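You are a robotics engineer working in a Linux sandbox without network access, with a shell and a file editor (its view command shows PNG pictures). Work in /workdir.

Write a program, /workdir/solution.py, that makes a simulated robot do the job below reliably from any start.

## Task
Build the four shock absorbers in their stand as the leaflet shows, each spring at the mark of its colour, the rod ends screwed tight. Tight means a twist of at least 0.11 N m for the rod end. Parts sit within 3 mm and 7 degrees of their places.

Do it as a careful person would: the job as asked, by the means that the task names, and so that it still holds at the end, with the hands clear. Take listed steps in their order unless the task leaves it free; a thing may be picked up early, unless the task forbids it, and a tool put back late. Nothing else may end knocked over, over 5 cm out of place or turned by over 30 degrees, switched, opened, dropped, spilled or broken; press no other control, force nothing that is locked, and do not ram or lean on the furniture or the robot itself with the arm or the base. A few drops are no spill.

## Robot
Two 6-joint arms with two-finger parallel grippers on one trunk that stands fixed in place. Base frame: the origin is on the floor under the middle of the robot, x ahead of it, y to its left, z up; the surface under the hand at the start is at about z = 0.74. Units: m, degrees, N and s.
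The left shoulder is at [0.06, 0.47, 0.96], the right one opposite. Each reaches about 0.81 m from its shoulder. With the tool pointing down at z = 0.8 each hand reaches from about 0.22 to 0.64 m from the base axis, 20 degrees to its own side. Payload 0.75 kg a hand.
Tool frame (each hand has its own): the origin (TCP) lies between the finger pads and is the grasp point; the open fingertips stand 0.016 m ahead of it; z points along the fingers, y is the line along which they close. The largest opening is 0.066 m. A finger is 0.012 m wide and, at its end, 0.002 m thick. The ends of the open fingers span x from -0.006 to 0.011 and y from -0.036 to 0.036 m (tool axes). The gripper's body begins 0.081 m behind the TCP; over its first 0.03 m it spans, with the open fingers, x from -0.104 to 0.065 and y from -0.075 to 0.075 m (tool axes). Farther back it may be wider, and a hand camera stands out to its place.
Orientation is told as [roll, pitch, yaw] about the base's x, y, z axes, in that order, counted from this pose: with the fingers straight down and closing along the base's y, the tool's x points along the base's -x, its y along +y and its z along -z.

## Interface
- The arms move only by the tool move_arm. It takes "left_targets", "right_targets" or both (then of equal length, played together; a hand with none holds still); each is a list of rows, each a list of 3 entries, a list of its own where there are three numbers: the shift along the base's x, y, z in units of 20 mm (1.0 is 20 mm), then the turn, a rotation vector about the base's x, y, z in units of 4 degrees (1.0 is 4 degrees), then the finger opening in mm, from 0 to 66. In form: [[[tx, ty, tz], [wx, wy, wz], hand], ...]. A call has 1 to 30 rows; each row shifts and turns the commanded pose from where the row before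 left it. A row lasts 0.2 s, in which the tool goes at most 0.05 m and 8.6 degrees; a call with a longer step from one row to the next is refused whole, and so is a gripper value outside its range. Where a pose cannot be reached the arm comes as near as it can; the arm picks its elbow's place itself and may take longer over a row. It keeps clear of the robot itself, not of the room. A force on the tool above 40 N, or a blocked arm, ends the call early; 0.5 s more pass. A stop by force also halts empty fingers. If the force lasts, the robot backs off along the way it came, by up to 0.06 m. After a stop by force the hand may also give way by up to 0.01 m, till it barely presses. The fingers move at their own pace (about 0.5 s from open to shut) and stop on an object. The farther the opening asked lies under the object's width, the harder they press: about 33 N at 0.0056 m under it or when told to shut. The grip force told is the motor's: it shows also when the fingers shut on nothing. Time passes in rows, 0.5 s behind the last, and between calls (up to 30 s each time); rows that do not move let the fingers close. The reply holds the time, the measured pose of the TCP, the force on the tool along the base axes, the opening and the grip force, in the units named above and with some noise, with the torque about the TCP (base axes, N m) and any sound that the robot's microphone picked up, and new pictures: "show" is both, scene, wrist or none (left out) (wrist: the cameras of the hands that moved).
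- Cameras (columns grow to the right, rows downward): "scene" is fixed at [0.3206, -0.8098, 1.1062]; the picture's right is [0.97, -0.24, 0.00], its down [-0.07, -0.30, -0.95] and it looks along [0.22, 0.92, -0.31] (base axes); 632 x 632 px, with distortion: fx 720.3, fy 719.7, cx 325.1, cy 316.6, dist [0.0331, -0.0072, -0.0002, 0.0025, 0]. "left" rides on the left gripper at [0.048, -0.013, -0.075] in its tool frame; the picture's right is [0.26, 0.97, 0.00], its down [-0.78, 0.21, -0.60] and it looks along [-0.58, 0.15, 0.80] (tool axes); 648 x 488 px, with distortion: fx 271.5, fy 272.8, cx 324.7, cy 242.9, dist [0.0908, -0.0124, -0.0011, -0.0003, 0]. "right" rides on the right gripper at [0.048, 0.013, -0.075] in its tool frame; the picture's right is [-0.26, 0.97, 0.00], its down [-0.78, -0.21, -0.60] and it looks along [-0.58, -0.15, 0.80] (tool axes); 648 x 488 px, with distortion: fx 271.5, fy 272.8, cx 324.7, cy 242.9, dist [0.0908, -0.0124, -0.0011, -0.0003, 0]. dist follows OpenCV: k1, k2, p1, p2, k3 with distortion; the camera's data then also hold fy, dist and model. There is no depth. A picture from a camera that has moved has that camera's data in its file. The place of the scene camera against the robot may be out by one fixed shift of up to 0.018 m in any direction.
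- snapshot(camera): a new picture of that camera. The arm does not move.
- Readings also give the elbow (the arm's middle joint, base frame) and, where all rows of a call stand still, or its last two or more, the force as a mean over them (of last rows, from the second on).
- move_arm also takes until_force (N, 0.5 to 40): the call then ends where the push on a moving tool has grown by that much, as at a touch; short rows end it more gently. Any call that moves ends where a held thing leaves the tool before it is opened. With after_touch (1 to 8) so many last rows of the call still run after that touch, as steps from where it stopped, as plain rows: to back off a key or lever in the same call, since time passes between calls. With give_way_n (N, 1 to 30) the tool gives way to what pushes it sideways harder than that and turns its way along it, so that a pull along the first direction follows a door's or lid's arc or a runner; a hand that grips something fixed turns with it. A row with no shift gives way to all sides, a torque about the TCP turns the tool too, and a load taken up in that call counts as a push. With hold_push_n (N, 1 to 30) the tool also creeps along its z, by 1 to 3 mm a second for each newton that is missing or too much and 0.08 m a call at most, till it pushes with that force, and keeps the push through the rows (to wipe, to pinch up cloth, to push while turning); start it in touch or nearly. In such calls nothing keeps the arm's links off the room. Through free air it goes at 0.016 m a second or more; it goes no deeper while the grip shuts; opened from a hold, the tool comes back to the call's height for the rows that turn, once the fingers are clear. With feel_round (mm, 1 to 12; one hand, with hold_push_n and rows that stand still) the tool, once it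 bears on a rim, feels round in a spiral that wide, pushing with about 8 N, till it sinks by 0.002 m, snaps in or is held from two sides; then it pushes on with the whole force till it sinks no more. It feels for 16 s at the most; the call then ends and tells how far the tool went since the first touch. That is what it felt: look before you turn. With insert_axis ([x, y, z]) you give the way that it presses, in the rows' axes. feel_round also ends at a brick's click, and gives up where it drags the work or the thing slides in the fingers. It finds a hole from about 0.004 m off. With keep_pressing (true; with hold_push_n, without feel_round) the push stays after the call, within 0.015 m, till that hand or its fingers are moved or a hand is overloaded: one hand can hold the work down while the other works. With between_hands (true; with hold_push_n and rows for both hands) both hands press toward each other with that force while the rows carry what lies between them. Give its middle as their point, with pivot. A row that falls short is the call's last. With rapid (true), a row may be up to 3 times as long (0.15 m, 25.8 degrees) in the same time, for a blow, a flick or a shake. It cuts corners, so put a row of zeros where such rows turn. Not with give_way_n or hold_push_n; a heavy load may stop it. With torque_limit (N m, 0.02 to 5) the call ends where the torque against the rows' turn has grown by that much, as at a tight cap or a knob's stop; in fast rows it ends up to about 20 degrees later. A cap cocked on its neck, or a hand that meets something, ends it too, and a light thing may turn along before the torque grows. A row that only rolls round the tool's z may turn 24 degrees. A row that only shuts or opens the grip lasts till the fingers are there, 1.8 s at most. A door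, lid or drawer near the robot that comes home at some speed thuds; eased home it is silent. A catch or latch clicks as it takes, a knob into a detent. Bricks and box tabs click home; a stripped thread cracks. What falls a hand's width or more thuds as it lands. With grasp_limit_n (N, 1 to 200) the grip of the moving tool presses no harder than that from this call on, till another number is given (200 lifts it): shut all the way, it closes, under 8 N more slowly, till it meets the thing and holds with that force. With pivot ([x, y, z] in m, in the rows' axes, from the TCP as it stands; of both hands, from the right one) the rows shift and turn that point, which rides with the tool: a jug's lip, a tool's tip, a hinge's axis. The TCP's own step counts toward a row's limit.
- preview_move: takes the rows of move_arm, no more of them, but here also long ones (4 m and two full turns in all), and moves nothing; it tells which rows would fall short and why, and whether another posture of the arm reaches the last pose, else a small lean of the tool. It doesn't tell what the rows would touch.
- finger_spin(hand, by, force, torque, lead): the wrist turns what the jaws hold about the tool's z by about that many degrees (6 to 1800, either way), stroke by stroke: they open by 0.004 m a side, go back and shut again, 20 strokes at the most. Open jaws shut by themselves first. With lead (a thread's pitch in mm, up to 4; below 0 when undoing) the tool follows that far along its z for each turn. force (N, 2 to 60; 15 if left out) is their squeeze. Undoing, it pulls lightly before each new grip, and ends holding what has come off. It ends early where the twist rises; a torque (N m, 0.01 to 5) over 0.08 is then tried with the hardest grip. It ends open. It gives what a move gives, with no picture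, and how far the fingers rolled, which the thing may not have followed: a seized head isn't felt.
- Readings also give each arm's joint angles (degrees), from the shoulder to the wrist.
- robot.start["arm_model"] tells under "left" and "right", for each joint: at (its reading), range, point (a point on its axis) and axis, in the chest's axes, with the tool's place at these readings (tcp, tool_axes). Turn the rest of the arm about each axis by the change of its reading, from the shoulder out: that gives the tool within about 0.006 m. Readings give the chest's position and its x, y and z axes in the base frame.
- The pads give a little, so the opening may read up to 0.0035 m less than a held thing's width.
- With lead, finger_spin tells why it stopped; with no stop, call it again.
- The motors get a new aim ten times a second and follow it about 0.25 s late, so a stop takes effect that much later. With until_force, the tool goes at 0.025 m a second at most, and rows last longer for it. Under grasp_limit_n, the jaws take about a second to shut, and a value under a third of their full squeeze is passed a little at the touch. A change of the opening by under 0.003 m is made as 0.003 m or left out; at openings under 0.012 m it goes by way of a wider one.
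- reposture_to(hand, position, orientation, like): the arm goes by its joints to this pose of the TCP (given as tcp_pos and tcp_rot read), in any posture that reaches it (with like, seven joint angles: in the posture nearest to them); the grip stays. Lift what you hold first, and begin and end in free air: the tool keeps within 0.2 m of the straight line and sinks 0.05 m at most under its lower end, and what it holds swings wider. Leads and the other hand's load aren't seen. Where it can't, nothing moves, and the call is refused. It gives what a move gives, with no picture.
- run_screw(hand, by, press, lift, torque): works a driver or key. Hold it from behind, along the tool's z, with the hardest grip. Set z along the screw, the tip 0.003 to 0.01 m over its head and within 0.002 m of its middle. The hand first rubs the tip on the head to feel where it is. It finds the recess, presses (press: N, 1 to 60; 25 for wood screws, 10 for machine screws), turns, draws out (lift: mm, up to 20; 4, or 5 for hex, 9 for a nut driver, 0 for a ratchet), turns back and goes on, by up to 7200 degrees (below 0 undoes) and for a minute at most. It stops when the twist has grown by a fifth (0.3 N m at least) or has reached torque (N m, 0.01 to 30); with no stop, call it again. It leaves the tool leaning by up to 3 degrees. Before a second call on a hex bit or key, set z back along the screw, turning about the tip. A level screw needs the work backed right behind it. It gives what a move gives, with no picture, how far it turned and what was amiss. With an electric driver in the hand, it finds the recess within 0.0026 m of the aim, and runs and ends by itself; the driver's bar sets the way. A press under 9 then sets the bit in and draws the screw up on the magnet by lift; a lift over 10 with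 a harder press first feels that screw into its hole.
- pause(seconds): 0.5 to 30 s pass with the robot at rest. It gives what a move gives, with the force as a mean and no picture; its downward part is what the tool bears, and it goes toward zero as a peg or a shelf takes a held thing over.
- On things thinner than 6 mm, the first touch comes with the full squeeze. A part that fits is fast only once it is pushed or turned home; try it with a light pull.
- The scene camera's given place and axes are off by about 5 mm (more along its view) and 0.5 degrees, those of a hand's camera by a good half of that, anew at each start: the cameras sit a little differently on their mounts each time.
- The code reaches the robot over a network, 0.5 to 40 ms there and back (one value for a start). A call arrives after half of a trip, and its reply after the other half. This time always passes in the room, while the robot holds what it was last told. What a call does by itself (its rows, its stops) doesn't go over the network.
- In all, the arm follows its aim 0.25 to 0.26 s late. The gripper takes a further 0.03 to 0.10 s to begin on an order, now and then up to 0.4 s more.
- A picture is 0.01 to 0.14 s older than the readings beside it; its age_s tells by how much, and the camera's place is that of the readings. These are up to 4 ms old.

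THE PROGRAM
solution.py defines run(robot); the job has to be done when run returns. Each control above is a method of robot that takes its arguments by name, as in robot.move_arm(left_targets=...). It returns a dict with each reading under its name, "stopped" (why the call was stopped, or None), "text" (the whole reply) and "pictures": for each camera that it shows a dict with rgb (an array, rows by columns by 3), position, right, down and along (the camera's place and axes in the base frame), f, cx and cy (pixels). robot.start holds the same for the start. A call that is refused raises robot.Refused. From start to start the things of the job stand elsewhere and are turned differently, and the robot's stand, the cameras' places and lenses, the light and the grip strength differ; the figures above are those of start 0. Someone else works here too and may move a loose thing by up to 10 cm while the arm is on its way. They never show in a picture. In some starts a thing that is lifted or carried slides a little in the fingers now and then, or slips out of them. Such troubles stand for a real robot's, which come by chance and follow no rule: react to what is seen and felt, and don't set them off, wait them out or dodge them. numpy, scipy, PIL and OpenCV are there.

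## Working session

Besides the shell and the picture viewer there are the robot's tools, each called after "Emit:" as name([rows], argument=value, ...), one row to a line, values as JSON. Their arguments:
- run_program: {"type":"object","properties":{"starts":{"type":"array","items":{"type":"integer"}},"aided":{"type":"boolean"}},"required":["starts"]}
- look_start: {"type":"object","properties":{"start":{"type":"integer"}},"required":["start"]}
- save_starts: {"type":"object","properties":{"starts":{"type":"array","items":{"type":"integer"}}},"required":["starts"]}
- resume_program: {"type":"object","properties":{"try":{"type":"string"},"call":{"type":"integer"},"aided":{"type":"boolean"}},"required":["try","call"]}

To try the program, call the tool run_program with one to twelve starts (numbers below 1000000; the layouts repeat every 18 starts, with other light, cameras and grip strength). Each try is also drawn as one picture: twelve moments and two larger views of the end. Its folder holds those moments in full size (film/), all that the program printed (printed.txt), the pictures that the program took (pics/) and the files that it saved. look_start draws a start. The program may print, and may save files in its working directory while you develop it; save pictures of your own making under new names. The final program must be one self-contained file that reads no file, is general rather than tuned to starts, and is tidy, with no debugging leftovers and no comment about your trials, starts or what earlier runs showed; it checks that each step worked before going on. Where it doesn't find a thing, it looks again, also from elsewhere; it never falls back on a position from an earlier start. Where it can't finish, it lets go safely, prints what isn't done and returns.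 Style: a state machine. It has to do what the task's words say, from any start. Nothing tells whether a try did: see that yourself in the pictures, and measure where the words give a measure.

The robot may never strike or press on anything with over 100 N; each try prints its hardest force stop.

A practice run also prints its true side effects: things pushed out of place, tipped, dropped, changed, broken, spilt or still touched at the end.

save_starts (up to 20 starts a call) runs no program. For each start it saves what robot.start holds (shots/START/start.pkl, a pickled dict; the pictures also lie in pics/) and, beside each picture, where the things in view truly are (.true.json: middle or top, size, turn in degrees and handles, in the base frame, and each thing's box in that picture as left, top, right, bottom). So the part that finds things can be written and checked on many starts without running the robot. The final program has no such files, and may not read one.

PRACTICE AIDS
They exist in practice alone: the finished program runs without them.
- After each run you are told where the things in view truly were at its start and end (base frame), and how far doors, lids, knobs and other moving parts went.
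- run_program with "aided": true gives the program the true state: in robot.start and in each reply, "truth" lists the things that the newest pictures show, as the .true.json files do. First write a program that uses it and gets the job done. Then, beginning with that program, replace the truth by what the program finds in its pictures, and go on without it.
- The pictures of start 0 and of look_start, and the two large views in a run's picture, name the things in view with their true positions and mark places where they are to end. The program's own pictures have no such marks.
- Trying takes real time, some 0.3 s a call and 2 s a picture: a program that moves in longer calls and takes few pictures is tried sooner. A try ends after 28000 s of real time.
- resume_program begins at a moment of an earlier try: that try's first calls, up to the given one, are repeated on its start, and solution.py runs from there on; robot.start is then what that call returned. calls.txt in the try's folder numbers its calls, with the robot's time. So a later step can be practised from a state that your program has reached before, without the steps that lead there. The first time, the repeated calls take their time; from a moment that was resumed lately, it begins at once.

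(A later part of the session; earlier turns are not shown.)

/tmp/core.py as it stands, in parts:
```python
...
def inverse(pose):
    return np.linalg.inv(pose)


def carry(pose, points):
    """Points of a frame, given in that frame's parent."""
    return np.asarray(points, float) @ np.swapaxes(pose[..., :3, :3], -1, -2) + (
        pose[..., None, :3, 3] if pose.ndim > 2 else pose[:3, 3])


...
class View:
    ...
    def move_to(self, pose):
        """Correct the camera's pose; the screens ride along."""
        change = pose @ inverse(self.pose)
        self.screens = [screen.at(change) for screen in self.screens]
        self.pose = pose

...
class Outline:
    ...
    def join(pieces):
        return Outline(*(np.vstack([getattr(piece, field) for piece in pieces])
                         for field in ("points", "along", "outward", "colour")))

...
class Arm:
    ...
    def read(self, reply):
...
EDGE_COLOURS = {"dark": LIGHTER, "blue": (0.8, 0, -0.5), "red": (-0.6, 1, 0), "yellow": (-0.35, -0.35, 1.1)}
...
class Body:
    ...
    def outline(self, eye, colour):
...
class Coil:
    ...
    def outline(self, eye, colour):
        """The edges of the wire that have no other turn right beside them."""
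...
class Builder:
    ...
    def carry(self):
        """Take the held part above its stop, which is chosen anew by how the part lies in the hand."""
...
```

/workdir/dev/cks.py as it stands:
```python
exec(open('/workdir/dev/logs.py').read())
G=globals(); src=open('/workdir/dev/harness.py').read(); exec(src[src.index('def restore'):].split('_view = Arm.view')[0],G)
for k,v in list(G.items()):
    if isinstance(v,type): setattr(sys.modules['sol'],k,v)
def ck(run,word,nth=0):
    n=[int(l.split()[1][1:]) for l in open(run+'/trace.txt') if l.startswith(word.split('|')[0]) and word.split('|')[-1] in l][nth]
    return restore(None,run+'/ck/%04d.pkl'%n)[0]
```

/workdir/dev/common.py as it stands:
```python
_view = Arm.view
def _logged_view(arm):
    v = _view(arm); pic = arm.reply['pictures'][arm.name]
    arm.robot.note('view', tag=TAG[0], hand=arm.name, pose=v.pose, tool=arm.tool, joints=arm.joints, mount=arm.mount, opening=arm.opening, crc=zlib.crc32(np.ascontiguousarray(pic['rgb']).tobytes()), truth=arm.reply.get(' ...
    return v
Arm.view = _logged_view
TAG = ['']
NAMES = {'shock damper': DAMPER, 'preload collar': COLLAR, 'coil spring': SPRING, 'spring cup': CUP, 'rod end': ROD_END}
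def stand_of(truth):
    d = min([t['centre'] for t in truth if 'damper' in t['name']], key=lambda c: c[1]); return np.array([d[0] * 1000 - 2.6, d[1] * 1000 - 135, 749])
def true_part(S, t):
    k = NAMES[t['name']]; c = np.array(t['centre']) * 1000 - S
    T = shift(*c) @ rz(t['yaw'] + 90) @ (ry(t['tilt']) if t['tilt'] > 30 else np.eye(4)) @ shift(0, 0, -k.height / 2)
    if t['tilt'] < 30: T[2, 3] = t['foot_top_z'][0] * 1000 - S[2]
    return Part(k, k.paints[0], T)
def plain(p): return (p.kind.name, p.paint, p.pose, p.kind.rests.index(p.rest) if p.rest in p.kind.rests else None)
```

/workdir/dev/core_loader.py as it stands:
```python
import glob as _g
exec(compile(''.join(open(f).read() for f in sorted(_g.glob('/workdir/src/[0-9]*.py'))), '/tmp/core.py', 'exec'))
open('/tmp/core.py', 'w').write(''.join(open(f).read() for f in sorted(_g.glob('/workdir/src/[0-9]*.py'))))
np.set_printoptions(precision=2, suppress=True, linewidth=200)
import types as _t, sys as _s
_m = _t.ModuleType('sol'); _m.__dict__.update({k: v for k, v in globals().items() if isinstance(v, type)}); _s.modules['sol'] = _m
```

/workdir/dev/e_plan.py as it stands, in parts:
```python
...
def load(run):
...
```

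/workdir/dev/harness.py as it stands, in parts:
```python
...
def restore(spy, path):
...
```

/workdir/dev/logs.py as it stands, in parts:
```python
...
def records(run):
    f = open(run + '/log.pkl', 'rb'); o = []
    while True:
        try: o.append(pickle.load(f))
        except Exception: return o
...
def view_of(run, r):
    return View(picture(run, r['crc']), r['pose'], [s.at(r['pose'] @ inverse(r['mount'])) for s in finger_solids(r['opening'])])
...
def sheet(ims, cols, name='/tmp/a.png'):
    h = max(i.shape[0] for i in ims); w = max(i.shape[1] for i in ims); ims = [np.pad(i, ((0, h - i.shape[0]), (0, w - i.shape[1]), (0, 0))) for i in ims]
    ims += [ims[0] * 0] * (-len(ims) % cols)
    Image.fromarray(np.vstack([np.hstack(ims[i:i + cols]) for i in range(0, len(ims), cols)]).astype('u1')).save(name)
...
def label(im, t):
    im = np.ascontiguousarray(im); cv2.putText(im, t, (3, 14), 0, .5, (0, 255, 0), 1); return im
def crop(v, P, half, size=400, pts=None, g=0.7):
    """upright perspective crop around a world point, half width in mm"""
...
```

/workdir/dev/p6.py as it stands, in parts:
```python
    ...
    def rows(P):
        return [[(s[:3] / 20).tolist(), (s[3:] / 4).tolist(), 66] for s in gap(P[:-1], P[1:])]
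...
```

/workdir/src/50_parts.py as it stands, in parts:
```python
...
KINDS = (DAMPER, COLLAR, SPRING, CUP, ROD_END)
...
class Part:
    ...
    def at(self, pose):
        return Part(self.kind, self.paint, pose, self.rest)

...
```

```bash
cd /workdir; export OMP_NUM_THREADS=1 OPENBLAS_NUM_THREADS=1; cat > /tmp/k8.py <<'E'
exec(open('/workdir/dev/logs.py').read())
import re
H=pickle.load(open('/tmp/held038.pkl','rb'))+pickle.load(open('/tmp/held039.pkl','rb')); K={k.name:k for k in KINDS}
cases=[]
for run in sorted({o['run'] for o in H}):
    own=[o for o in H if o['run']==run]; i=-1; foot=None
    for l in open(run+'/trace.txt'):
        if l.startswith('  held'): 
            i+=1
            if own[i]['tag']=='PICK': first=own[i]
        if l.startswith('APPROACH'): head=l
        if l.startswith('  press'): foot=np.array(re.search(r'foot \[(.*)\]',l).group(1).split(),float)
        if l.startswith('  released'): cases.append(dict(own[i],foot=foot,anchor=first['prior'],first=first,head=head))
pickle.dump(cases,open('/tmp/seated.pkl','wb'))
for kind in K:
    C=[c for c in cases if c['kind']==kind and not c['run'].endswith('196')]
    for hand in ('left','right'):
        D=[c for c in C if c['view']['hand']==hand]
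        if not D: continue
        e=np.array([np.r_[c['foot'],c['foot']+c['view']['tool'][:3,:3]@(c['anchor'][:3,3]-c['fit'][:3,3])] for c in D])
        print(kind,hand,len(D),'mean',np.median(e,0).round(2),'sd',(1.48*np.median(abs(e-np.median(e,0)),0)).round(2),e.std(0).round(2))
E
python /tmp/k8.py
```

```text
damper left 85 mean [1.   0.1  9.2  0.66 0.04 9.37] sd [0.59 0.44 0.3  1.1  0.42 0.5 ] [0.77 0.38 0.42 1.09 0.38 1.03]
damper right 1 mean [ 1.3   0.    9.5  -1.92  0.43  9.46] sd [0. 0. 0. 0. 0. 0.] [0. 0. 0. 0. 0. 0.]
collar left 66 mean [ 0.6  -0.4  32.9   0.41 -0.55 32.22] sd [0.74 0.59 0.3  0.86 0.62 0.48] [0.61 0.57 0.35 0.87 0.58 0.58]
collar right 19 mean [ 0.9   0.8  32.9   0.69  0.88 32.41] sd [0.59 0.3  0.3  0.53 0.36 0.6 ] [0.48 0.42 0.35 0.55 0.42 0.4 ]
spring left 7 mean [ 0.5  -1.   42.1   0.43 -0.18 41.18] sd [1.92 0.89 1.63 1.62 0.82 0.29] [1.   0.81 0.98 1.37 0.8  0.34]
spring right 78 mean [ 0.8   0.8  41.4   0.46  0.66 40.84] sd [0.74 0.74 0.74 1.29 0.75 0.89] [0.79 0.81 0.85 1.39 0.9  2.34]
cup left 30 mean [ 0.95 -0.45 92.85  0.72 -0.42 93.03] sd [0.67 0.59 0.81 1.15 0.51 0.59] [0.98 0.59 0.79 1.1  0.56 0.7 ]
cup right 55 mean [ 0.5   0.6  92.8   0.55  0.4  93.08] sd [1.18 1.04 0.44 1.24 0.92 0.77] [0.96 0.87 0.7  1.11 0.99 1.03]
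rod end left 13 mean [  1.    -0.6  109.5    1.38  -0.5  110.29] sd [1.18 0.89 0.44 1.74 1.03 0.46] [0.92 0.84 0.56 1.24 0.9  0.92]
rod end right 73 mean [  0.5    0.9  109.7    0.58   0.73 110.55] sd [0.44 0.89 0.89 1.08 0.91 0.77] [0.62 0.77 0.85 0.94 0.83 0.92]
```

```bash
cd /workdir; export OMP_NUM_THREADS=1 OPENBLAS_NUM_THREADS=1; cat > /tmp/k9.py <<'E'
import glob,re,numpy as np
np.set_printoptions(precision=1,suppress=True,linewidth=200)
for run in sorted(glob.glob('/workdir/runs/03[89]_*')):
    o=[]; on=False
    for l in open(run+'/trace.txt'):
        if l.startswith('APPROACH'): on=' damper slot' in l; 
        if l.startswith('FIT') and on: o.append('|'); st='FIT'
        elif l[0].isupper(): st=''
        if l.startswith('  press') and on and st=='FIT':
            f=np.array(re.search(r'foot \[(.*)\]',l).group(1).split(),float)
            o.append(('(%.1f %.1f)'%tuple(f[:2])) if f[2]<12.5 else '[%.1f %.1f z%.0f]'%tuple(f))
    print(run[-9:],' '.join(o)[:330])
E
python /tmp/k9.py
```

```text
38_start0 | (1.4 0.6) | (1.5 0.4) | (1.7 0.6) | (1.3 0.2)
38_start1 | (1.8 -0.7) | (1.9 0.7) | (1.2 0.3) | (1.3 -0.1)
8_start10 | (-0.4 0.0) | (0.3 0.1) | (0.2 -0.2) | (0.8 0.2)
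8_start11 | (1.4 0.3) | (0.6 0.2) | (1.0 -0.2) | [0.7 -2.5 z21] [0.3 -1.7 z21] [0.9 -3.4 z20] [0.9 -1.5 z20] [1.4 -3.5 z20] [0.9 -2.5 z20] [4.0 -1.2 z21] [4.7 -2.7 z21] [1.5 -1.1 z20] [1.4 0.8 z20] [0.7 -2.6 z21] [1.0 -3.1 z20] [3.7 -3.9 z21] | [0.4 -1.8 z20] [0.7 -1.8 z20] [0.9 -3.0 z20] [1.2 -0.5 z20] [2.0 -5.0 z20] [0.9 -2.8 z21] [1.7 
8_start13 | (0.8 0.3) | (1.4 0.4) | (0.4 -0.0) | [0.7 -1.1 z18] (-0.1 0.3)
8_start14 | [1.6 -1.6 z21] [1.1 0.0 z21] [1.6 -3.7 z20] [0.1 -1.9 z20] [2.4 -3.2 z22] [-0.4 -2.9 z20] [2.6 -0.9 z20] [3.3 -2.0 z20] [2.1 0.1 z20] [-0.0 -1.0 z20] [-1.4 -1.7 z20] [-0.1 -3.5 z20] [2.1 -3.3 z20]
8_start16 | (2.0 -0.4) | (1.7 0.1) | (1.1 0.8) | (2.5 -0.9)
38_start2 | (1.0 0.1) | [0.7 -1.1 z20] (1.0 0.4) | (1.4 -0.2) | [1.8 -1.1 z19] [2.4 0.6 z18] [2.9 -1.3 z18] [1.0 -0.7 z20] [2.9 -1.0 z18] [1.2 -2.3 z20] [3.0 -0.0 z18] [4.0 -0.9 z18] [3.2 0.7 z18] [1.1 0.8 z20] [0.3 -1.2 z20] [1.3 -4.4 z20] [4.2 -1.9 z18]
38_start3 | [1.6 -0.8 z18] (0.2 0.5) | (1.0 0.2) | (1.0 -0.3) | (-0.9 -0.0)
38_start4 | (1.0 -0.0) | (1.7 -0.4) | (1.1 0.5) | (0.5 0.4)
38_start5 | [1.8 -0.6 z18] [1.0 0.5 z18] [1.6 -1.3 z19] [-0.2 -0.9 z21] [2.1 -1.2 z18] [-0.7 -2.1 z21] [1.0 -0.2 z18] [2.1 -1.2 z18] [1.7 0.1 z18] [-0.4 0.0 z21] [-1.1 -1.6 z21] [-0.2 -3.3 z21] [2.1 -2.6 z20] | [1.0 -0.2 z18] [-0.7 -1.4 z18] [0.8 -2.4 z19] [0.9 -0.0 z19] [1.1 -2.0 z19] [-0.7 -3.1 z21] [0.8 -0.6 z19] [3.3 -1.6 z21] [1.2 0.
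38_start7 | [2.0 -0.7 z17] (0.6 0.4) | (0.4 -0.0) | (1.5 -0.1) | [2.0 -1.1 z20] (1.5 0.4)
_start182 | (0.5 0.3) | [1.0 -1.0 z18] (1.0 -0.6) | (1.5 -0.1) | (1.0 0.0)
_start184 | (1.3 -0.3) | (1.2 0.3) | (0.5 0.2) | (1.0 -0.6)
_start185 | (1.6 0.1) | (0.7 0.0) | (-0.0 0.3) | (0.8 -0.4)
_start186 | (1.1 0.1) | (1.0 0.3) | (0.9 0.2) | (-0.1 0.3)
_start188 | (0.3 -0.5) | (0.7 0.0) | [1.5 -0.5 z18] (1.0 0.2) | (1.1 -0.1)
_start189 | (1.6 -0.3) | [2.9 -0.5 z18] (1.3 0.8) | (0.7 0.7) | (1.7 -0.2)
_start191 | (0.9 0.6) | [1.5 -1.9 z20] [1.9 0.2 z20] [1.8 -0.7 z20] [1.4 -0.2 z17] [1.1 -2.7 z20] [1.4 -1.6 z20] (3.3 0.7) | [1.7 -2.0 z20] [1.5 -0.1 z20] [1.9 -0.5 z20] [2.0 -0.6 z20] [1.6 -3.3 z20] [0.4 -0.9 z20] (3.5 0.8) | (1.8 0.6)
_start192 | (1.4 0.1) | [2.0 -1.7 z19] (0.5 0.1) | (0.6 -0.4) | [1.1 -1.6 z20] (-1.3 -0.2)
_start194 | [1.6 -0.9 z18] (1.1 -0.4) | [1.8 -0.5 z18] (0.4 0.1) | [1.8 -0.1 z18] (0.4 0.5) | [1.3 -0.8 z18] [1.6 -0.2 z18] (0.7 0.3)
_start195 | (1.1 0.5) | (0.4 -0.1) | (0.2 0.5) | (0.7 -0.3)
_start196 | (1.0 0.4) | (1.6 0.5) | [0.8 -0.5 z18] (1.4 0.8) | [2.6 -0.8 z17] [2.4 0.1 z17] (1.9 0.6)
_start197 | (1.9 -0.5) | (1.4 0.4) | (-0.2 0.8) | (2.1 -0.4)
```

```bash
cd /workdir; sed -n 283,362p runs/039_start191/trace.txt | cut -c1-150; grep -h -A9 "rod end slot" runs/039_*/trace.txt >/dev/null; for r in runs/039_*; do echo -n "${r: -3}: "; awk '/^APPROACH/{on=/rod end slot/} /^[A-Z]/{st=$1} on&&st=="FIT"&&/press/{sub(/  press /,""); printf "%s | ", $0}' $r/trace.txt | tr -s ' '; echo; done
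```

```text
PICK n649 t1280
  descend 16.5/17.3 0.9/0.8 [ 0.2 -0.5 -0. ]
  held w11.2 share 0.96/24 d[-0.  -0.  -0.4] pitch 0.8 tilt 0.3  
CARRY n658 t1293
  sight [-0.3  0.   0. ]
  held w11.2 share 0.92/25 d[ 0.  -0.  -0.4] pitch 0.4 tilt 0.2  
FIT n660 t1302
  land 7 [ 0.3 -0.5 -0.1] trim [0.1 0.1 0.4 0.  0.6 0.2]
  press 2.2' 1.9' 3.9' 0.1' -0.0' foot [  1.7   0.3 110.8]
  released 
CHOOSE n676 t1322

APPROACH n676 t1322 right rod end slot -24 cost 2.6 at [ -29. -317.   -4.] t98 pick 26u put 72a
  track [1.4 1.3 2.1] a19 rest1 
PICK n677 t1328
  descend 14.6/14.9 [ 0.8 -0.5  0.2]
  held w10.9 share 0.89/54 d[-1.  -0.3 -1. ] pitch 0.6 tilt 115.6  
CARRY n685 t1341
  sight [0.1 0.3 0.1]
  held w10.9 share 0.82/56 d[-1.1 -0.4 -0.6] pitch 0.6 tilt 0.2  
FIT n686 t1347
  press 2.4' 3.1' 1.2' 2.5' 1.2' foot [  0.5   0.8 108.7]
  released 
CHOOSE n698 t1362

APPROACH n698 t1362 right rod end slot 24 cost 3.1 at [-123. -118.    5.] t97 pick 18u put 79a
  track [ 0.4 -0.1 -0.2] a2 rest1 
PICK n699 t1368
  descend 13.6/14.2 [-0.5 -0.5  0.7]
  held w11.2 share 0.83/58 d[-0.3 -0.2  1.3] pitch -1.0 tilt 98.7  
CARRY n708 t1382
  sight [ 0.  -0.1  0.1]
  held w11.2 share 0.95/60 d[-0.1 -0.2  1. ] pitch -1.6 tilt 0.6  
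FIT n709 t1388
  press 1.8' 2.3' 3.0' 1.8' 0.8' foot [  0.3  -0.3 109.4]
  released 
CHOOSE n722 t1404

APPROACH n722 t1404 right rod end slot 72 cost 3.7 at [-118. -186.    5.] t96 pick 18u put 78a
  track [ 1.  -0.4 -0.1] a2 rest1 
PICK n724 t1412
  descend 13.2/13.0 [-0.3 -0.2 -0.3]
  held w11.2 share 0.98/57 d[-0.8 -0.4  1.3] pitch -4.0 tilt 99.3 SLID 
CARRY n731 t1422
  sight [0.1 0.1 0.2]
  held w11.2 share 0.88/58 d[-0.5 -0.1  0.8] pitch -0.1 tilt 0.3  
FIT n733 t1430
  land 7 [-0.  -0.7  1.3] trim [0.  0.2 0.3 0.1 0.3 0. ]
  press 1.8' 3.1' 2.4' 0.7' 0.3' -0.0' foot [  1.3   0.9 112.1]
  released 
INSPECT n750 t1451
  sight [-0.   0.1  0. ]
  SHOWN 72.0 4 5
  sight [-0.  0.  0.]
  SHOWN 72.0 4 5
  SETBACK the rod end does not stay in its seat
SURVEY n753 t1465
  found in 4 views (4 seeds): ro[-58  48]0.83
CHOOSE n757 t1476

APPROACH n757 t1476 left rod end slot 72 cost 1.5 at [-58.  48.  12.] t1 pick 33a put 34a
  track [-0.4 -0.3  0. ] a1 rest0 
  track [-0.4 -0.5 -0.1] a1 rest0 
PICK n759 t1483
  descend 16.4/16.8 [ 0.4 -0.2  1.4]
  held w11.2 share 0.96/24 d[0.1 0.  0.4] pitch 0.8 tilt 0.6  
CARRY n768 t1498
  sight [-0.  -0.1  0. ]
  held w11.2 share 0.86/22 d[ 0.  -0.   0.5] pitch 0.8 tilt 0.2  
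FIT n769 t1501
  press 2.6' 2.3' 2.6' 1.4' 0.3' 0.1' foot [  1.9  -0.4 110. ]
  released 
INSPECT n783 t1519
  sight [0.  0.2 0.1]
CHOOSE n784 t1524
SCREW n784 t1524
  sight [-0.1 -0.1 -0. ]
  descend 13.0/12.3 [-0.2 -0.4 -0.9]
  posture right [ 47.  41.  60.   1.  74. -89.] tilt 5 6
  spin 70 [ 0.3 -0.8 -0.8] w11.2: 6 w11.2 f14 [ 1.1 -3.7 -0.5] true [ 1.6 -2.   1. ] t2 y-94.0
182: 3.7' 1.0' 3.5' 0.0' 0.0' foot [ 0.7 0.9 111.1] | 2.5' 2.7' 1.2' 2.6' 0.1' 0.1' foot [ 0.9 1.8 110.9] | 3.6' 1.8' 2.3' 1.4' 2.3' foot [ 0.7 -0. 108.5] | 1.6' 2.9' 1.4' 2.8' -0.2' -0.1' foot [ 2. -0.8 110.4] | 
184: 2.2' 2.7' 2.3' 1.1' 0.1' 0.1' foot [ 1.6 1.8 111. ] | 2.3' 2.6' 3.1' 0.1' -0.1' foot [ 0.3 1.4 110.9] | 2.0' 2.6' 1.9' 1.3' -0.3' foot [ 0.3 2.1 111.7] | 2.9' 2.3' 3.3' 0.1' 0.2' 0.1' foot [ 0.3 1.7 110.7] | 
185: 1.6' 2.6' 2.6' 2.1' 0.1' -0.0' foot [ 0.6 1.6 110.5] | 3.3' 0.5' 2.7' 2.7' 0.2' foot [ 0.1 1.1 109.5] | 2.6' 2.4' 2.2' 1.2' 0.1' 0.0' foot [ 0.6 0.3 109.6] | 2.7' 2.5' 2.7' 1.2' 0.1' 0.1' foot [ 2.3 -2. 109.5] | 
186: 1.5' 2.5' 2.5' 2.6' foot [ -0.5 0.6 109. ] | 1.3' 3.3' 1.0' 2.9' 0.7' foot [ -0.9 0.4 109.3] | 2.2' 2.3' 1.1' 3.2' 0.2' 0.2' foot [ 0.4 2.1 109.9] | 1.3' 2.4' 2.4' 1.0' 2.5' 0.1' foot [ 0.2 1.3 109.5] | 3.1' 2.3' 2.5' 3.1' foot [ -0.3 0.3 109. ] | 
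188: 2.1' 2.2' 2.3' 2.3' 1.4' foot [ 0.2 -0.5 109.4] | 2.4' 1.9' 2.5' 1.6' 2.0' foot [ -0.1 0.2 108.8] | 2.7' 2.7' 1.8' 2.5' 0.0' 0.2' foot [ 0.3 1. 109.6] | 
189: 1.7' 2.7' 1.9' 3.0' 0.0' -0.1' foot [ 0.4 1.4 109.8] | 1.6' 2.2' 2.1' 0.7' 2.0' 0.0' foot [ 0.3 1.6 109.5] | 2.3' 2.6' 3.3' -0.2' 0.0' foot [ -0.5 1.1 110.8] | 2.2' -0.1' 3.3' 2.6' 1.2' foot [ -0.2 0.1 109.1] | 
191: 2.2' 1.9' 3.9' 0.1' -0.0' foot [ 1.7 0.3 110.8] | 2.4' 3.1' 1.2' 2.5' 1.2' foot [ 0.5 0.8 108.7] | 1.8' 2.3' 3.0' 1.8' 0.8' foot [ 0.3 -0.3 109.4] | 1.8' 3.1' 2.4' 0.7' 0.3' -0.0' foot [ 1.3 0.9 112.1] | 2.6' 2.3' 2.6' 1.4' 0.3' 0.1' foot [ 1.9 -0.4 110. ] | 
192: 2.3' 1.8' 2.4' 1.7' 0.3' 1.1' foot [ 0.9 1.6 109. ] | 0.7' 3.0' 1.7' 3.0' foot [ -0.7 0.8 109.2] | 2.8' 3.3' 1.0' 3.9' foot [ 0. -0.3 109.2] | 2.0' 2.7' 1.2' 0.5' 2.5' 0.4' foot [ 1.4 -2.3 109.7] | 
194: 2.2' 2.5' 2.7' 2.6' 0.5' foot [ 0.5 1.6 109.2] | 2.5' 2.7' 1.1' 2.6' 0.1' 0.1' foot [ 1. -2. 110.5] | 3.4' 3.2' 1.5' 3.1' foot [ -0.4 -0.4 109.3] | 
195: 2.1' 1.6' 2.6' 0.1' 0.2' foot [ 1.2 1. 111.3] | 2.8' 2.9' 2.1' 2.0' foot [ 0.2 0.1 109. ] | 2.8' 1.1' 2.8' 2.6' foot [ 0.8 0.1 109.5] | 2.4' 1.8' 2.9' 2.6' 0.1' 0.2' foot [ 1.6 -0.6 109.7] | 
196: 2.1' 0.8' 0.2' foot [ 0.7 0.7 116.1] | 1.3' 1.6' 0.1' foot [ 1.4 2.6 116.3] | 2.0' 2.8' 1.4' 0.1' 0.4' foot [ 0.4 -1.2 111.8] | 2.2' 2.2' 2.2' 2.4' 1.2' foot [ -0.2 0.2 109.1] | 2.1' 1.2' 2.4' 2.8' 0.1' -0.1' foot [ 0.8 1.1 110.5] | 
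197: 1.9' 2.0' 2.6' 1.2' 0.3' foot [ 1. 1.2 111. ] | 3.0' 2.7' 0.9' 0.9' 2.1' 0.1' foot [ 0.4 2. 109.7] | 2.4' 3.0' 2.2' 0.2' -0.0' foot [ 0. 1.5 110.7] | 4.1' 2.4' 2.0' 1.1' 0.1' 0.2' foot [ 0.9 1.8 110.6] | 
```

```bash
cd /workdir; export OMP_NUM_THREADS=1 OPENBLAS_NUM_THREADS=1; cat > /tmp/k10.py <<'E'
exec(open('/workdir/dev/cks.py').read())
def show(run,n0,n1):
    B,st=restore(None,run+'/ck/%04d.pkl'%n0); a=B.arm; P=B.held.pose; print(run[-3:],n0,'hold',P[:3,3].round(1),P[:3,2].round(2))
    for r in records(run):
        if r['kind']=='call' and n0<r['n']<=n1:
            a.read(r['rep']); rep=r['rep']; rows=r['args'].get(a.name+'_targets')
            print('  ',r['n'],r['name'][:4],rows and len(rows),rows and rows[-1][2],(carry(a.tool,P[:3,3])-[0,B.slot,0]).round(1),'w%.1f f%.0f'%(a.opening,rep[a.name+'_gripper_force']),np.round(rep[a.name+'_ft_force'],0),'SOUND' if 'thud' in rep['text'] or 'click' in rep['text'] else '')
show('/workdir/runs/039_start191',733,748)
show('/workdir/runs/039_start191',709,722)
H=pickle.load(open('/tmp/held039.pkl','rb')); K={k.name:k for k in KINDS}
ims=[]
for o in H:
    if o['run'].endswith('191') and o['n'] in (708,709,731,733):
        v=view_of(o['run'],o['view']); v.move_to(o['view']['mount']); k=K[o['kind']]
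        pts=[]
        for P,c in ((o['prior'],(0,255,0)),(o['fit'],(255,0,0))):
            ol=k.shape.outline(carry(inverse(P),v.eye),EDGE_COLOURS[o['paint']]).at(P); pts.append((ol.points,c))
        pts.append((carry(inverse(o['view']['tool']),[(0,24 if o['n']<720 else 72,z) for z in range(107,116,2)]),(0,255,255)))
        c=carry(o['prior'],k.shape.middle*0.3)
        ims.append(label(crop(v,c,24,480,pts,0.55),'%s %d %s'%(o['kind'],o['n'],o['tag'])))
sheet(ims,4)
E
python /tmp/k10.py
```

```text
191 733 hold [-4.5 -0.5 16. ] [ 0.99 -0.01 -0.16]
   734 move 3 0.0 [  0.7  -1.1 121.3] w11.2 f17 [ -4. -13.   5.] 
   735 repo None None [  0.4  -0.8 121.5] w11.2 f17 [ -4. -12.   5.] 
   736 move 6 0.0 [  1.3  -1.1 119.2] w11.2 f17 [ -6. -12.   5.] 
   737 move 6 0.0 [ -0.9   0.6 119.8] w11.2 f18 [ -5. -11.   4.] 
   738 move 6 0.0 [ -0.6   0.5 119.5] w11.2 f17 [ -5. -14.   6.] 
   739 repo None None [ -0.6   0.5 119.5] w11.2 f17 [ -4. -12.   6.] 
   740 move 6 0.0 [  0.8  -0.5 118.1] w11.2 f17 [ -5. -12.   6.] 
   741 move 6 0.0 [ -0.   -0.7 120.3] w11.2 f18 [ -6. -10.   5.] 
   742 move 3 0.0 [ -0.3  -0.5 118.5] w11.2 f17 [ -5. -11.   5.] 
   743 move 3 0.0 [ -0.3  -0.7 115.4] w11.2 f17 [ -5. -10.   6.] 
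   744 move 3 0.0 [ -0.4  -0.6 112.9] w11.2 f17 [ -5. -10.   5.] 
   745 move 3 0.0 [ -0.4  -0.4 112.2] w11.2 f17 [ -5. -11.   6.] 
   746 move 3 0.0 [  0.7   0.4 112.1] w11.2 f17 [ -5. -12.   7.] 
   747 move 3 0.0 [  1.3   0.9 112.1] w11.2 f17 [ -4. -11.   8.] 
   748 move 1 0.0 [  1.4   0.5 112.2] w11.2 f17 [-1. -4. -0.] 
191 709 hold [-2.4 -0.3 15.5] [ 0.99  0.01 -0.16]
   710 move 3 0.0 [  0.2  -1.4 120.5] w11.2 f19 [ -5. -11.   6.] 
   711 repo None None [  0.2  -1.1 120.7] w11.2 f20 [ -5. -10.   4.] 
   712 move 6 0.0 [  0.9  -1.  119.1] w11.2 f19 [-4. -9.  5.] 
   713 move 6 0.0 [  0.2   0.9 119.2] w11.2 f19 [ -5. -10.   6.] 
   714 move 6 0.0 [  0.    0.4 119.1] w11.2 f20 [ -3. -11.   5.] 
   715 move 3 0.0 [  0.   -0.3 117.3] w11.2 f20 [-4. -8.  5.] 
   716 move 3 0.0 [  0.   -0.4 115. ] w11.2 f20 [-4. -8.  6.] 
   717 move 3 0.0 [  0.2  -0.2 112. ] w11.2 f20 [ -3. -10.   6.] 
   718 move 3 0.0 [  0.3  -0.2 110.1] w11.2 f20 [-4. -8.  5.] 
   719 move 3 0.0 [  0.3  -0.3 109.4] w11.2 f20 [ -3. -10.   7.] 
   720 move 1 0.0 [  0.2  -0.3 109.5] w11.2 f20 [ 2.  4. -3.] 
   721 move 1 28.0 [  0.2  -0.4 109.5] w28.2 f0 [ 3.  5. -4.] 
   722 move 6 28.0 [  0.7  -0.1 129.6] w28.2 f0 [  5.  12. -10.] 
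```

View /tmp/a.png

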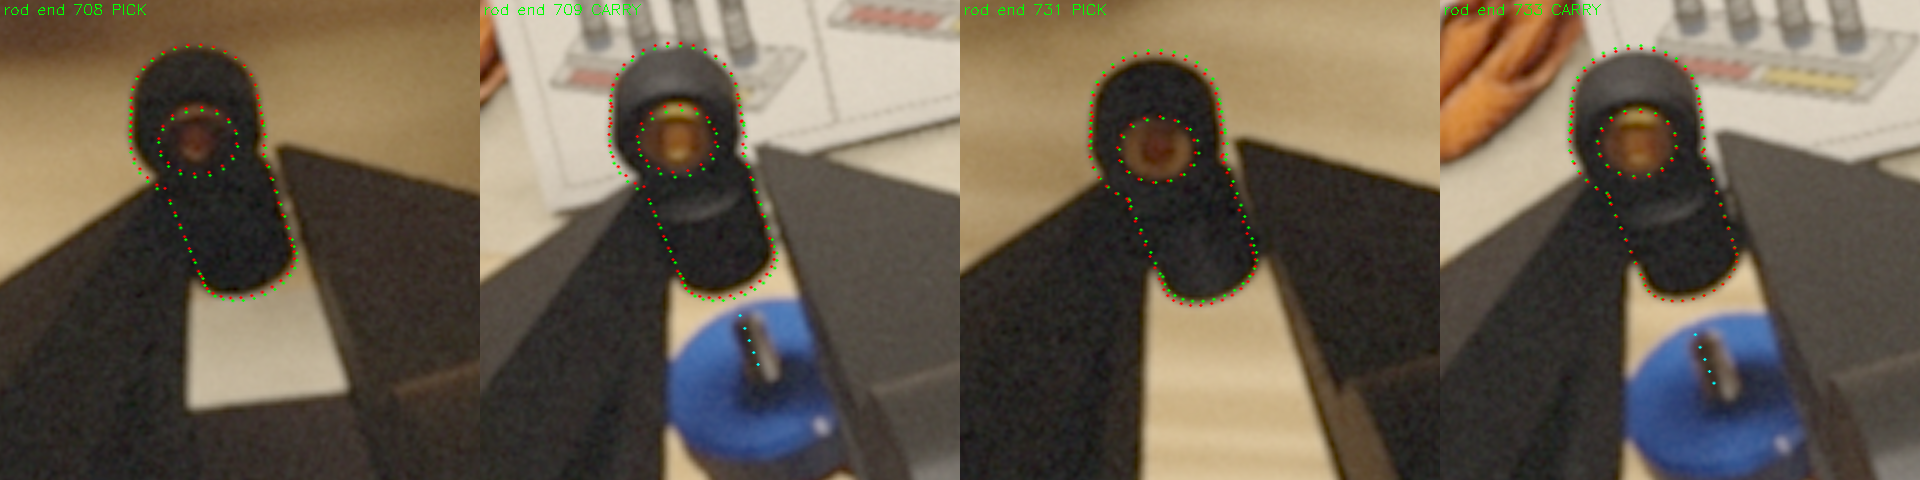

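```bash
cd /workdir; grep -h "wrench\|SLID \[" runs/039_start195/trace.txt | cut -c1-220; echo; grep -h "wrench\|SLID \[" runs/039_start189/trace.txt | cut -c1-220;  echo; grep -h "wrench\|SLID \[" runs/039_start185/trace.txt | cut -c1-220; cat dev/ramps.py | head -30
```

```text
  wrench 2127 [ 0.1 -0.4  1.3] w10.9: -0 10 1 9 w10.9 f33 [0.1 0.6 0.6] true [0.6 0.  1. ] t0 y-95.0 
  wrench 2217 [-0.7 -0.5 -0.2] w5.9: 5 9 7 11 11 14 17 18 w5.9 f33 [-0.5  0.3 -0.1] true [0.6 0.  1. ] t0 y-97.0 
  wrench 2240 [ 0.1 -0.   0.3] w10.9: 21 22 w10.9 f33 [0.2 0.1 0.3] true [0.6 0.  1. ] t0 y-98.0 TIGHT
  wrench 2153 [-0.2 -0.8 -0.4] w10.9: 1 -4 -5 -3 2 2 w10.9 f34 [-1.3  0.4 -0.2] true [0.6 0.  1. ] t0 y-95.0 
  wrench 2243 [-1.3 -1.3 -0.5] w5.9: 5 3 1 4 9 6 8 9 w5.9 f33 [-0.8  0.6 -0.6] true [1.6 1.  1. ] t0 y-96.0 
  wrench 2322 [-0.4 -0.8 -0.7] w10.9: 15 14 18 14 17 22 23 w10.9 f33 [-3.4  3.2 -0.7] true [-2.4  3.   1. ] t1 y-103.0 TIGHT
  STAND SLID [-1.9  1.5] -5.2
  wrench 2160 [ 1.  -1.1 -0.4] w5.9: 0 3 -2 3 -3 5 5 w5.9 f33 [-0.3 -0.4  0.7] true [0.6 2.  2. ] t0 y-100.0 
  wrench 2250 [0.3 0.9 0.9] w10.9: 7 3 8 8 12 12 15 14 w10.9 f34 [0.4 0.5 0.6] true [1.6 2.  1. ] t0 y-103.0 
  wrench 2283 [-0.3 -0.2  0.8] w5.9: 23 21 23 w5.9 f33 [ 0.2 -0.2  0.9] true [1.6 1.  1. ] t0 y-103.0 TIGHT
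  wrench 2118 [ 0.5 -0.3  1.3] w10.9: 1 -0 -1 w10.9 f33 [-0.2 -0.3  1.3] true [5.6 1.  1. ] t0 y-99.0 
  wrench 2208 [ 0.5 -0.3 -0.2] w5.9: 3 1 5 1 7 6 9 11 w5.9 f33 [0.3 0.2 0.1] true [5.6 1.  1. ] t0 y-101.0 
  wrench 2286 [-0.3  0.6  0.2] w10.9: 12 14 15 13 17 22 24 w10.9 f33 [0.9 0.3 0.1] true [5.6 1.  1. ] t0 y-102.0 TIGHT

  wrench 2180 [-1.1  0.1 -0.1] w5.8: 2 -1 1 1 1 3 8 8 w5.8 f33 [-0.9 -0.   0.9] true [-0.4  0.   1. ] t0 y-97.0 
  wrench 2270 [-0.  -0.2 -0.7] w10.9: 6 18 14 19 19 18 18 27 w10.9 f33 [-2.   1.5 -0.1] true [-2.4  1.   1. ] t1 y-98.0 TIGHT
  STAND SLID [-1.9 -0.3] -1.1
  wrench 2165 [-0.8 -0.2 -1.2] w10.9: -3 -5 -4 -3 -3 -8 -2 w10.9 f33 [-0.7  0.6 -0.9] true [-1.4  0.   1. ] t0 y-96.0 
  wrench 2255 [-0.   0.7  0.5] w5.8: 6 0 8 6 6 7 10 11 w5.8 f33 [0.3 0.3 0.5] true [-1.4  0.   1. ] t0 y-98.0 
  wrench 2334 [-0.3  0.7 -1.6] w10.9: 12 19 17 19 20 19 25 w10.9 f33 [-1.7  1.1 -1.3] true [-3.4  0.   1. ] t1 y-101.0 TIGHT
  STAND SLID [-1.5  0.2] -1.6
  wrench 2173 [0.1 0.1 1.4] w5.8: -7 -2 -3 4 0 2 2 8 w5.8 f34 [1.2 1.  1.4] true [-0.4  0.   0. ] t0 y-98.0 
  wrench 2263 [-0.1  0.9  0.8] w10.9: 1 7 6 5 2 8 10 11 w10.9 f33 [1.7 1.8 0.6] true [-0.4  0.   1. ] t0 y-100.0 
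  wrench 2308 [-0.7  1.2  0.4] w6.1: 18 21 15 24 w6.1 f33 [1.  0.9 0.2] true [-0.4  0.   1. ] t0 y-100.0 TIGHT
  wrench 2185 [ 0.1  0.5 -1.3] w5.8: -2 3 2 0 8 3 3 7 6 w5.8 f33 [ 1.   0.7 -0.1] true [1.6 0.  1. ] t0 y-98.0 
  wrench 2275 [-0.3  0.1 -1.9] w10.9: 4 9 9 11 13 13 18 16 w10.9 f33 [ 1.6  1.8 -1.3] true [1.6 0.  1. ] t0 y-100.0 
  wrench 2309 [-0.2  0.4  0.4] w6.1: 16 21 24 w6.1 f33 [0.4 0.9 0.1] true [1.6 0.  1. ] t0 y-100.0 TIGHT

  wrench 2161 [-0.9 -0.8 -0.9] w10.8: 0 2 3 -0 3 7 7 w10.8 f34 [-1.1  1.6 -0.8] true [0.6 1.  1. ] t0 y-95.0 
  wrench 2240 [-0.7  1.1 -0. ] w5.9: 8 10 6 10 13 16 30 w5.9 f33 [-0.   1.3 -0.1] true [-0.4  0.   1. ] t0 y-97.0 TIGHT
  wrench 2166 [-1.1 -0.   0.7] w10.8: -7 -8 -8 -6 -8 -3 9 w10.8 f33 [-0.3  1.1  1. ] true [0.6 1.  1. ] t0 y-95.0 
  wrench 2256 [0.5 1.2 0.8] w5.9: 7 2 3 2 7 10 18 16 w5.9 f33 [-0.8  0.5  1.1] true [-1.4  0.   1. ] t0 y-98.0 
  wrench 2301 [-0.3  0.5 -0.3] w11.0: 12 17 18 25 w11.0 f33 [-1.6  0.6 -0.4] true [-1.4  0.   1. ] t0 y-99.0 TIGHT
  STAND SLID [-1.6 -0.1] -1.5
  wrench 2173 [-0.5  0.6  0.1] w5.9: 1 0 2 -3 -3 1 -0 2 w5.9 f33 [1.1 0.8 0. ] true [-0.4 -1.   1. ] t0 y-96.0 
  wrench 2263 [-0.5  0.5  0.1] w10.8: 4 4 4 6 11 8 13 16 w10.8 f34 [ 1.4  1.1 -0.2] true [-0.4  0.   1. ] t0 y-98.0 
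  wrench 2297 [-1.6  0.7 -0.6] w6.1: 22 18 20 w6.1 f33 [ 0.4  0.7 -0.6] true [0.6 0.  1. ] t1 y-99.0 TIGHT
  wrench 2146 [ 0.5 -0.5 -0.8] w10.8: 2 2 -3 0 -1 w10.8 f33 [ 0.8 -0.2  0. ] true [1.6 0.  1. ] t0 y-96.0 
  wrench 2236 [-0.  -0.   0.3] w5.9: 4 0 3 4 7 10 9 11 w5.9 f33 [ 0.8  0.  -0.1] true [1.6 0.  1. ] t0 y-98.0 
  wrench 2303 [ 0.1 -0.5 -0.6] w11.0: 14 13 18 18 21 32 w11.0 f33 [ 1.3  1.5 -0.4] true [1.6 0.  1. ] t0 y-100.0 TIGHT
import sys, glob, re, numpy as np
np.set_printoptions(suppress=True,linewidth=200)
rows=[]
for f in sorted(glob.glob('/workdir/runs/%s_start*/trace.txt'%sys.argv[1]), key=lambda f:int(re.findall(r'start(\d+)',f)[0])):
    s=re.findall(r'start(\d+)',f)[0]; A=[];T=[];last=0; spin=[]
    for l in open(f):
        if l.startswith('  posture'): A=[];T=[];spin=[]; name=l.split()[1]; tilt=l.split()[-1]
        if l.startswith('  spin'):
            last=int(l.split()[1]); m=re.search(r': (-?\d+) w',l); spin.append(int(m[1]) if m else np.nan)
        if l.startswith('  wrench'):
            end=int(l.split()[1]); t=[int(x) for x in re.search(r': ([-\d ]+) w',l)[1].split()]
            A+=list(np.linspace(last,end,len(t)+1)[1:]); T+=t; last=end
            if 'TIGHT' in l:
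                a,t=np.array(A),np.array(T,float); best=None
                for a0 in np.arange(2040,2300,5):
                    b=np.mean(t-0.18*np.maximum(a-a0,0)); e=np.std(t-0.18*np.maximum(a-a0,0))+(abs(b)/12)**2
                    if best is None or e<best[0]: best=(e,a0,b)
                m3=np.convolve(t,np.ones(3)/3,'valid'); k=a[2:][np.argmax(m3>19.5)]
                sl=np.polyfit(a[a>best[1]+10],t[a>best[1]+10],1)[0]
                rows.append((best[1],best[2],best[0],k-best[1],a[-1]-best[1],t[:3].mean(),sl,np.nanmean(spin)))
                if '-a' in sys.argv: print(s,name,tilt,np.round(rows[-1],2))
rows=np.array(rows); print('onset base noise past@.195 past@end first3 slope spin'); print(np.percentile(rows,[0,10,50,90,100],axis=0).round(2))
```

```bash
cd /workdir; export OMP_NUM_THREADS=1 OPENBLAS_NUM_THREADS=1; cat > /tmp/k11.py <<'E'
exec(open('/workdir/dev/logs.py').read())
for run in sorted(glob.glob('/workdir/runs/039_*')):
    R=records(run); S=[r for r in R if r['kind']=='stand'][0]['S']
    for r in R[::-1]:
        t=r.get('truth') if r['kind']=='view' else None
        D=[x for x in t or [] if 'damper' in x['name']]
        if len(D)==4: break
    D.sort(key=lambda x:x['centre'][1]); c=np.array([x['centre'] for x in D])*1000-S
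    sl=-np.degrees(np.polyfit(c[:,1],c[:,0],1)[0])
    print(run[-3:],'stand',c.mean(0).round(1),round(sl,1),'rel yaw',[round(x['yaw']+90-sl,1) for x in D],[x['tilt'] for x in D])
print(D[0]); print([x for x in t if 'damper' not in x['name']][:8])
E
python /tmp/k11.py
```

```text
182 stand [ 0.9  0.5 62. ] -0.4 rel yaw [np.float64(-2.6), np.float64(-1.6), np.float64(-3.6), np.float64(-2.6)] [0, 0, 0, 0]
184 stand [-0.4  0.  62. ] -2.4 rel yaw [np.float64(-1.6), np.float64(-1.6), np.float64(-2.6), np.float64(-3.6)] [0, 0, 0, 0]
185 stand [-0.4  0.  62. ] -1.7 rel yaw [np.float64(-3.3), np.float64(-4.3), np.float64(-3.3), np.float64(-4.3)] [0, 0, 0, 0]
186 stand [-0.1  0.5 62. ] -0.8 rel yaw [np.float64(-3.2), np.float64(-2.2), np.float64(-3.2), np.float64(-4.2)] [0, 0, 0, 0]
188 stand [ 0.1  0.  62. ] -1.2 rel yaw [np.float64(-1.8), np.float64(-2.8), np.float64(-2.8), np.float64(-1.8)] [0, 0, 0, 0]
189 stand [-1.6  0.  62. ] -2.7 rel yaw [np.float64(-3.3), np.float64(-3.3), np.float64(-2.3), np.float64(-4.3)] [0, 0, 0, 0]
191 stand [ 0.9  0.  62. ] -0.4 rel yaw [np.float64(-1.6), np.float64(-3.6), np.float64(-3.6), np.float64(-3.6)] [0, 0, 0, 0]
192 stand [ 0.6  0.  62. ] -0.7 rel yaw [np.float64(-3.3), np.float64(-3.3), np.float64(-3.3), np.float64(-2.3)] [0, 0, 0, 0]
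194 stand [ 0.9  0.  62. ] -0.1 rel yaw [np.float64(-3.9), np.float64(-2.9), np.float64(0.1), np.float64(-3.9)] [0, 0, 0, 0]
195 stand [-0.6  1.5 62. ] -5.2 rel yaw [np.float64(-3.8), np.float64(-1.8), np.float64(-3.8), np.float64(-0.8)] [0, 0, 0, 0]
196 stand [ 0.4  0.  62. ] -0.4 rel yaw [np.float64(-1.6), np.float64(-1.6), np.float64(-3.6), np.float64(-2.6)] [0, 0, 0, 0]
197 stand [ 1.4  0.5 62. ] -2.0 rel yaw [np.float64(-2.0), np.float64(-3.0), np.float64(-1.0), np.float64(-4.0)] [0, 0, 0, 0]
{'name': 'shock damper', 'centre': [0.485, -0.06, 0.811], 'size': [0.024, 0.024, 0.105], 'yaw': -94.0, 'tilt': 0, 'foot_top_z': [0.759, 0.864]}
[{'name': 'preload collar', 'centre': [0.485, -0.06, 0.785], 'size': [0.024, 0.024, 0.009], 'yaw': -155.0, 'tilt': 0, 'foot_top_z': [0.781, 0.79]}, {'name': 'coil spring', 'centre': [0.49, 0.084, 0.819], 'size': [0.023, 0.023, 0.058], 'yaw': 96.0, 'tilt': 0, 'foot_top_z': [0.79, 0.848]}, {'name': 'spring cup', 'centre': [0.487, -0.012, 0.849], 'size': [0.023, 0.023, 0.014], 'yaw': 177.0, 'tilt': 0, 'foot_top_z': [0.842, 0.856]}, {'name': 'preload collar', 'centre': [0.488, 0.035, 0.785], 'size': [0.024, 0.024, 0.009], 'yaw': -127.0, 'tilt': 0, 'foot_top_z': [0.781, 0.79]}, {'name': 'coil spring', 'centre': [0.488, 0.036, 0.819], 'size': [0.023, 0.023, 0.058], 'yaw': 16.0, 'tilt': 0, 'foot_top_z': [0.79, 0.848]}, {'name': 'spring cup', 'centre': [0.489, 0.036, 0.849], 'size': [0.023, 0.023, 0.014], 'yaw': 86.0, 'tilt': 0, 'foot_top_z': [0.842, 0.856]}, {'name': 'preload collar', 'centre': [0.49, 0.083, 0.785], 'size': [0.024, 0.024, 0.009], 'yaw': -167.0, 'tilt': 0, 'foot_top_z': [0.781, 0.79]}, {'name': 'coil spring', 'centre': [0.486, -0.013, 0.819], 'size': [0.023, 0.023, 0.058], 'yaw': -85.0, 'tilt': 0, 'foot_top_z': [0.79, 0.848]}]
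```

View /workdir/runs/039_start195/film.png

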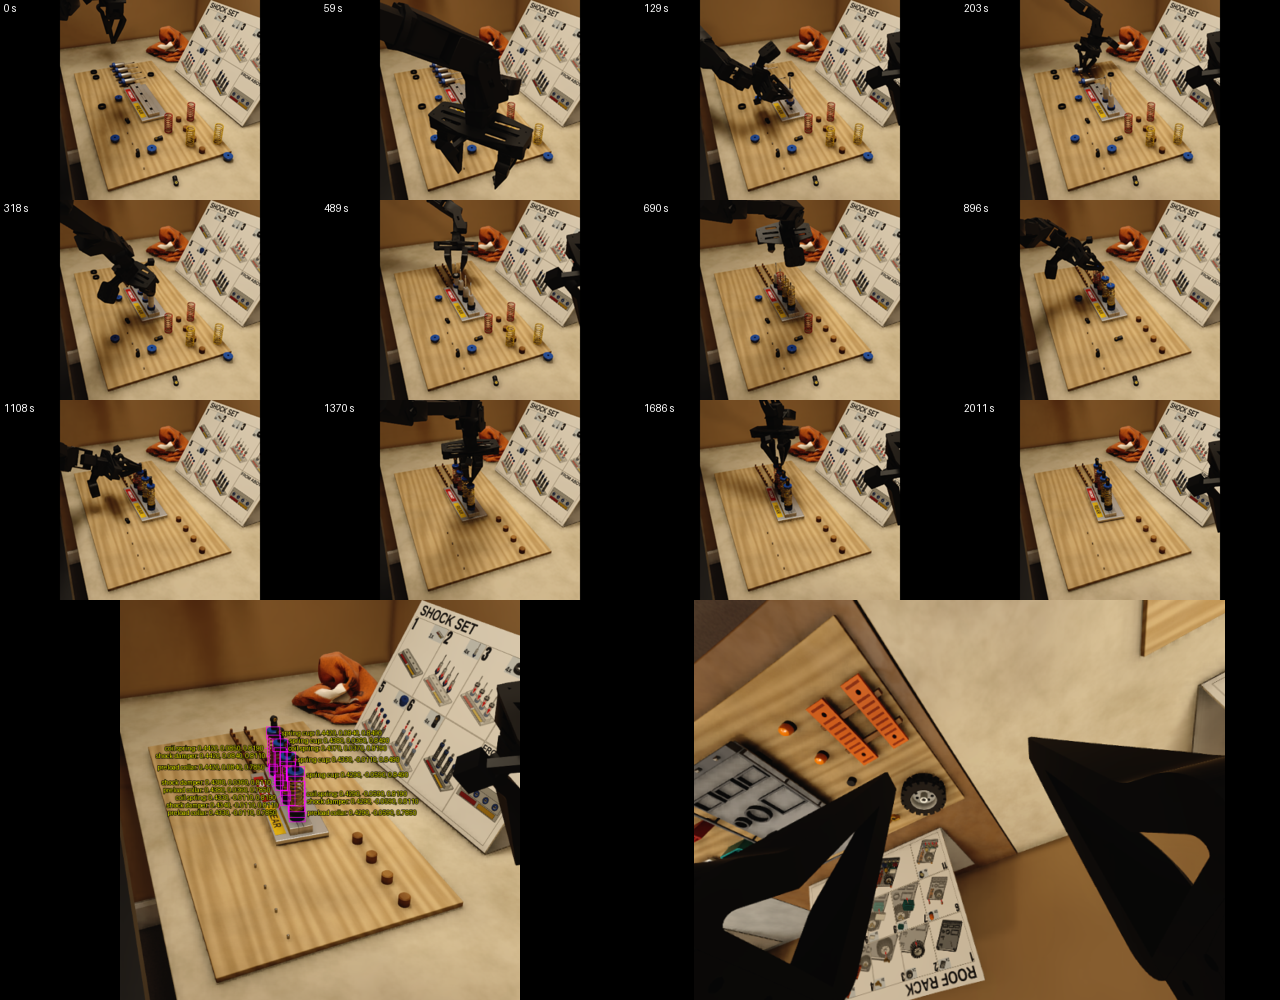

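```bash
cd /workdir; python dev/ramps.py 039 -a | cut -c1-110
```

```text
182 right 5 [2130.      1.65    2.29  117.    117.      1.67    0.15    4.17]
182 right 14 [2165.     -1.34    2.29  143.    143.     -1.67    0.16    5.15]
182 left 10 [2160.      0.57    2.33  109.    109.     -0.67    0.21    3.67]
182 left 1 [2165.      1.07    2.3   120.    120.      0.67    0.16    3.5 ]
184 right 15 [2140.     -0.66    3.14  126.    126.     -0.67    0.21    5.92]
184 right 25 [2160.     -3.66    3.07  167.    167.     -4.      0.16    6.54]
184 left 21 [2175.     -2.28    2.44  141.    141.     -3.67    0.18    7.42]
184 left 12 [2155.     -0.81    2.35  141.    141.     -1.33    0.17    5.17]
185 right 17 [2135.      1.2     3.6   105.    105.      1.67    0.19    6.46]
185 right 27 [2140.     -6.12    3.97  161.    161.     -7.67    0.14    5.46]
185 left 20 [2175.     -0.2     2.05  122.    122.      1.      0.18    5.92]
185 left 12 [2170.      0.51    2.48  133.    133.      0.33    0.19    2.15]
186 right 14 [2125.     -2.81    3.03  141.    141.     -3.      0.18    5.75]
186 right 24 [2165.     -2.09    2.59  131.    131.     -3.33    0.18    7.31]
186 left 20 [2175.      0.78    3.04  119.    119.      3.      0.19    6.33]
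186 left 11 [2160.      0.59    1.58  113.    113.      0.      0.19    5.25]
188 right 16 [2150.      1.75    2.74  128.    128.      2.67    0.15    4.62]
188 right 26 [2165.     -2.26    3.12  151.    151.     -4.      0.15    5.69]
188 left 20 [2180.     -1.51    2.43  136.    136.     -1.67    0.15    7.  ]
189 right 17 [2140.      0.93    2.52  130.    130.      0.67    0.18    4.5 ]
189 right 26 [2165.     -3.92    2.98  169.    169.     -4.      0.13    4.92]
189 left 22 [2190.      0.49    3.69  118.    118.     -4.      0.19    6.17]
189 left 13 [2190.      3.01    2.57  119.    119.      1.      0.14    3.58]
191 right 6 [2120.      1.86    2.      2.    123.      2.33    0.13    4.77]
191 right 16 [2155.     -2.65    2.21  144.    144.     -4.33    0.14    5.23]
191 left 10 [2170.      0.85    2.24  128.    128.      0.      0.13    4.58]
191 left 1 [2170.      3.17    2.07  110.    110.      1.67    0.15    5.08]
192 right 16 [2140.      0.25    3.01  127.    127.      1.      0.14    7.92]
192 left 12 [2165.      0.78    2.23  116.    116.      0.      0.2     5.25]
192 left 3 [2140.     -0.77    2.48  123.    123.     -1.      0.17    3.  ]
192 left 0 [2155.      4.26    3.04  103.    103.      5.33    0.16    4.75]
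194 right 16 [2130.     -1.71    2.49  144.    144.     -2.33    0.15    5.42]
194 right 26 [2165.     -3.42    2.84  152.    152.     -6.      0.16    3.62]
194 left 10 [2160.      1.02    2.5   129.    129.      2.33    0.19    5.17]
195 right 8 [2140.      4.76    2.76  100.    100.      3.67    0.19    6.  ]
195 right 18 [2185.     -0.06    2.81  137.    137.     -2.67    0.14    7.08]
195 left 10 [2155.      0.71    2.51  128.    128.      0.33    0.17    4.5 ]
195 left 2 [2160.      1.13    1.99  126.    126.      0.      0.15    4.46]
196 right 26 [2145.     -1.28    4.99  136.    136.     -0.33    0.15    3.08]
196 left 19 [2170.     -0.82    3.31  122.    122.     -0.67    0.16    4.83]
196 left 11 [2160.     -0.71    2.47  113.    113.     -1.      0.18    3.  ]
197 right 15 [2135.     -1.06    2.02  138.    138.     -2.33    0.15    5.38]
197 right 25 [2185.     -1.52    2.72  138.    138.     -0.33    0.18    6.92]
197 left 21 [2175.     -1.93    1.74  126.6   138.     -3.      0.2     9.5 ]
197 left 12 [2155.     -1.45    1.92  123.    123.     -2.33    0.18    5.58]
onset base noise past@.195 past@end first3 slope spin
[[2120.     -6.12    1.58    2.    100.     -7.67    0.13    2.15]
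 [2135.     -2.74    2.01  109.4   111.2    -4.      0.14    3.53]
 [2160.     -0.2     2.5   128.    128.     -0.67    0.16    5.23]
 [2178.      1.82    3.24  148.2   148.2     2.33    0.19    7.05]
 [2190.      4.76    4.99  169.    169.      5.33    0.21    9.5 ]]
```

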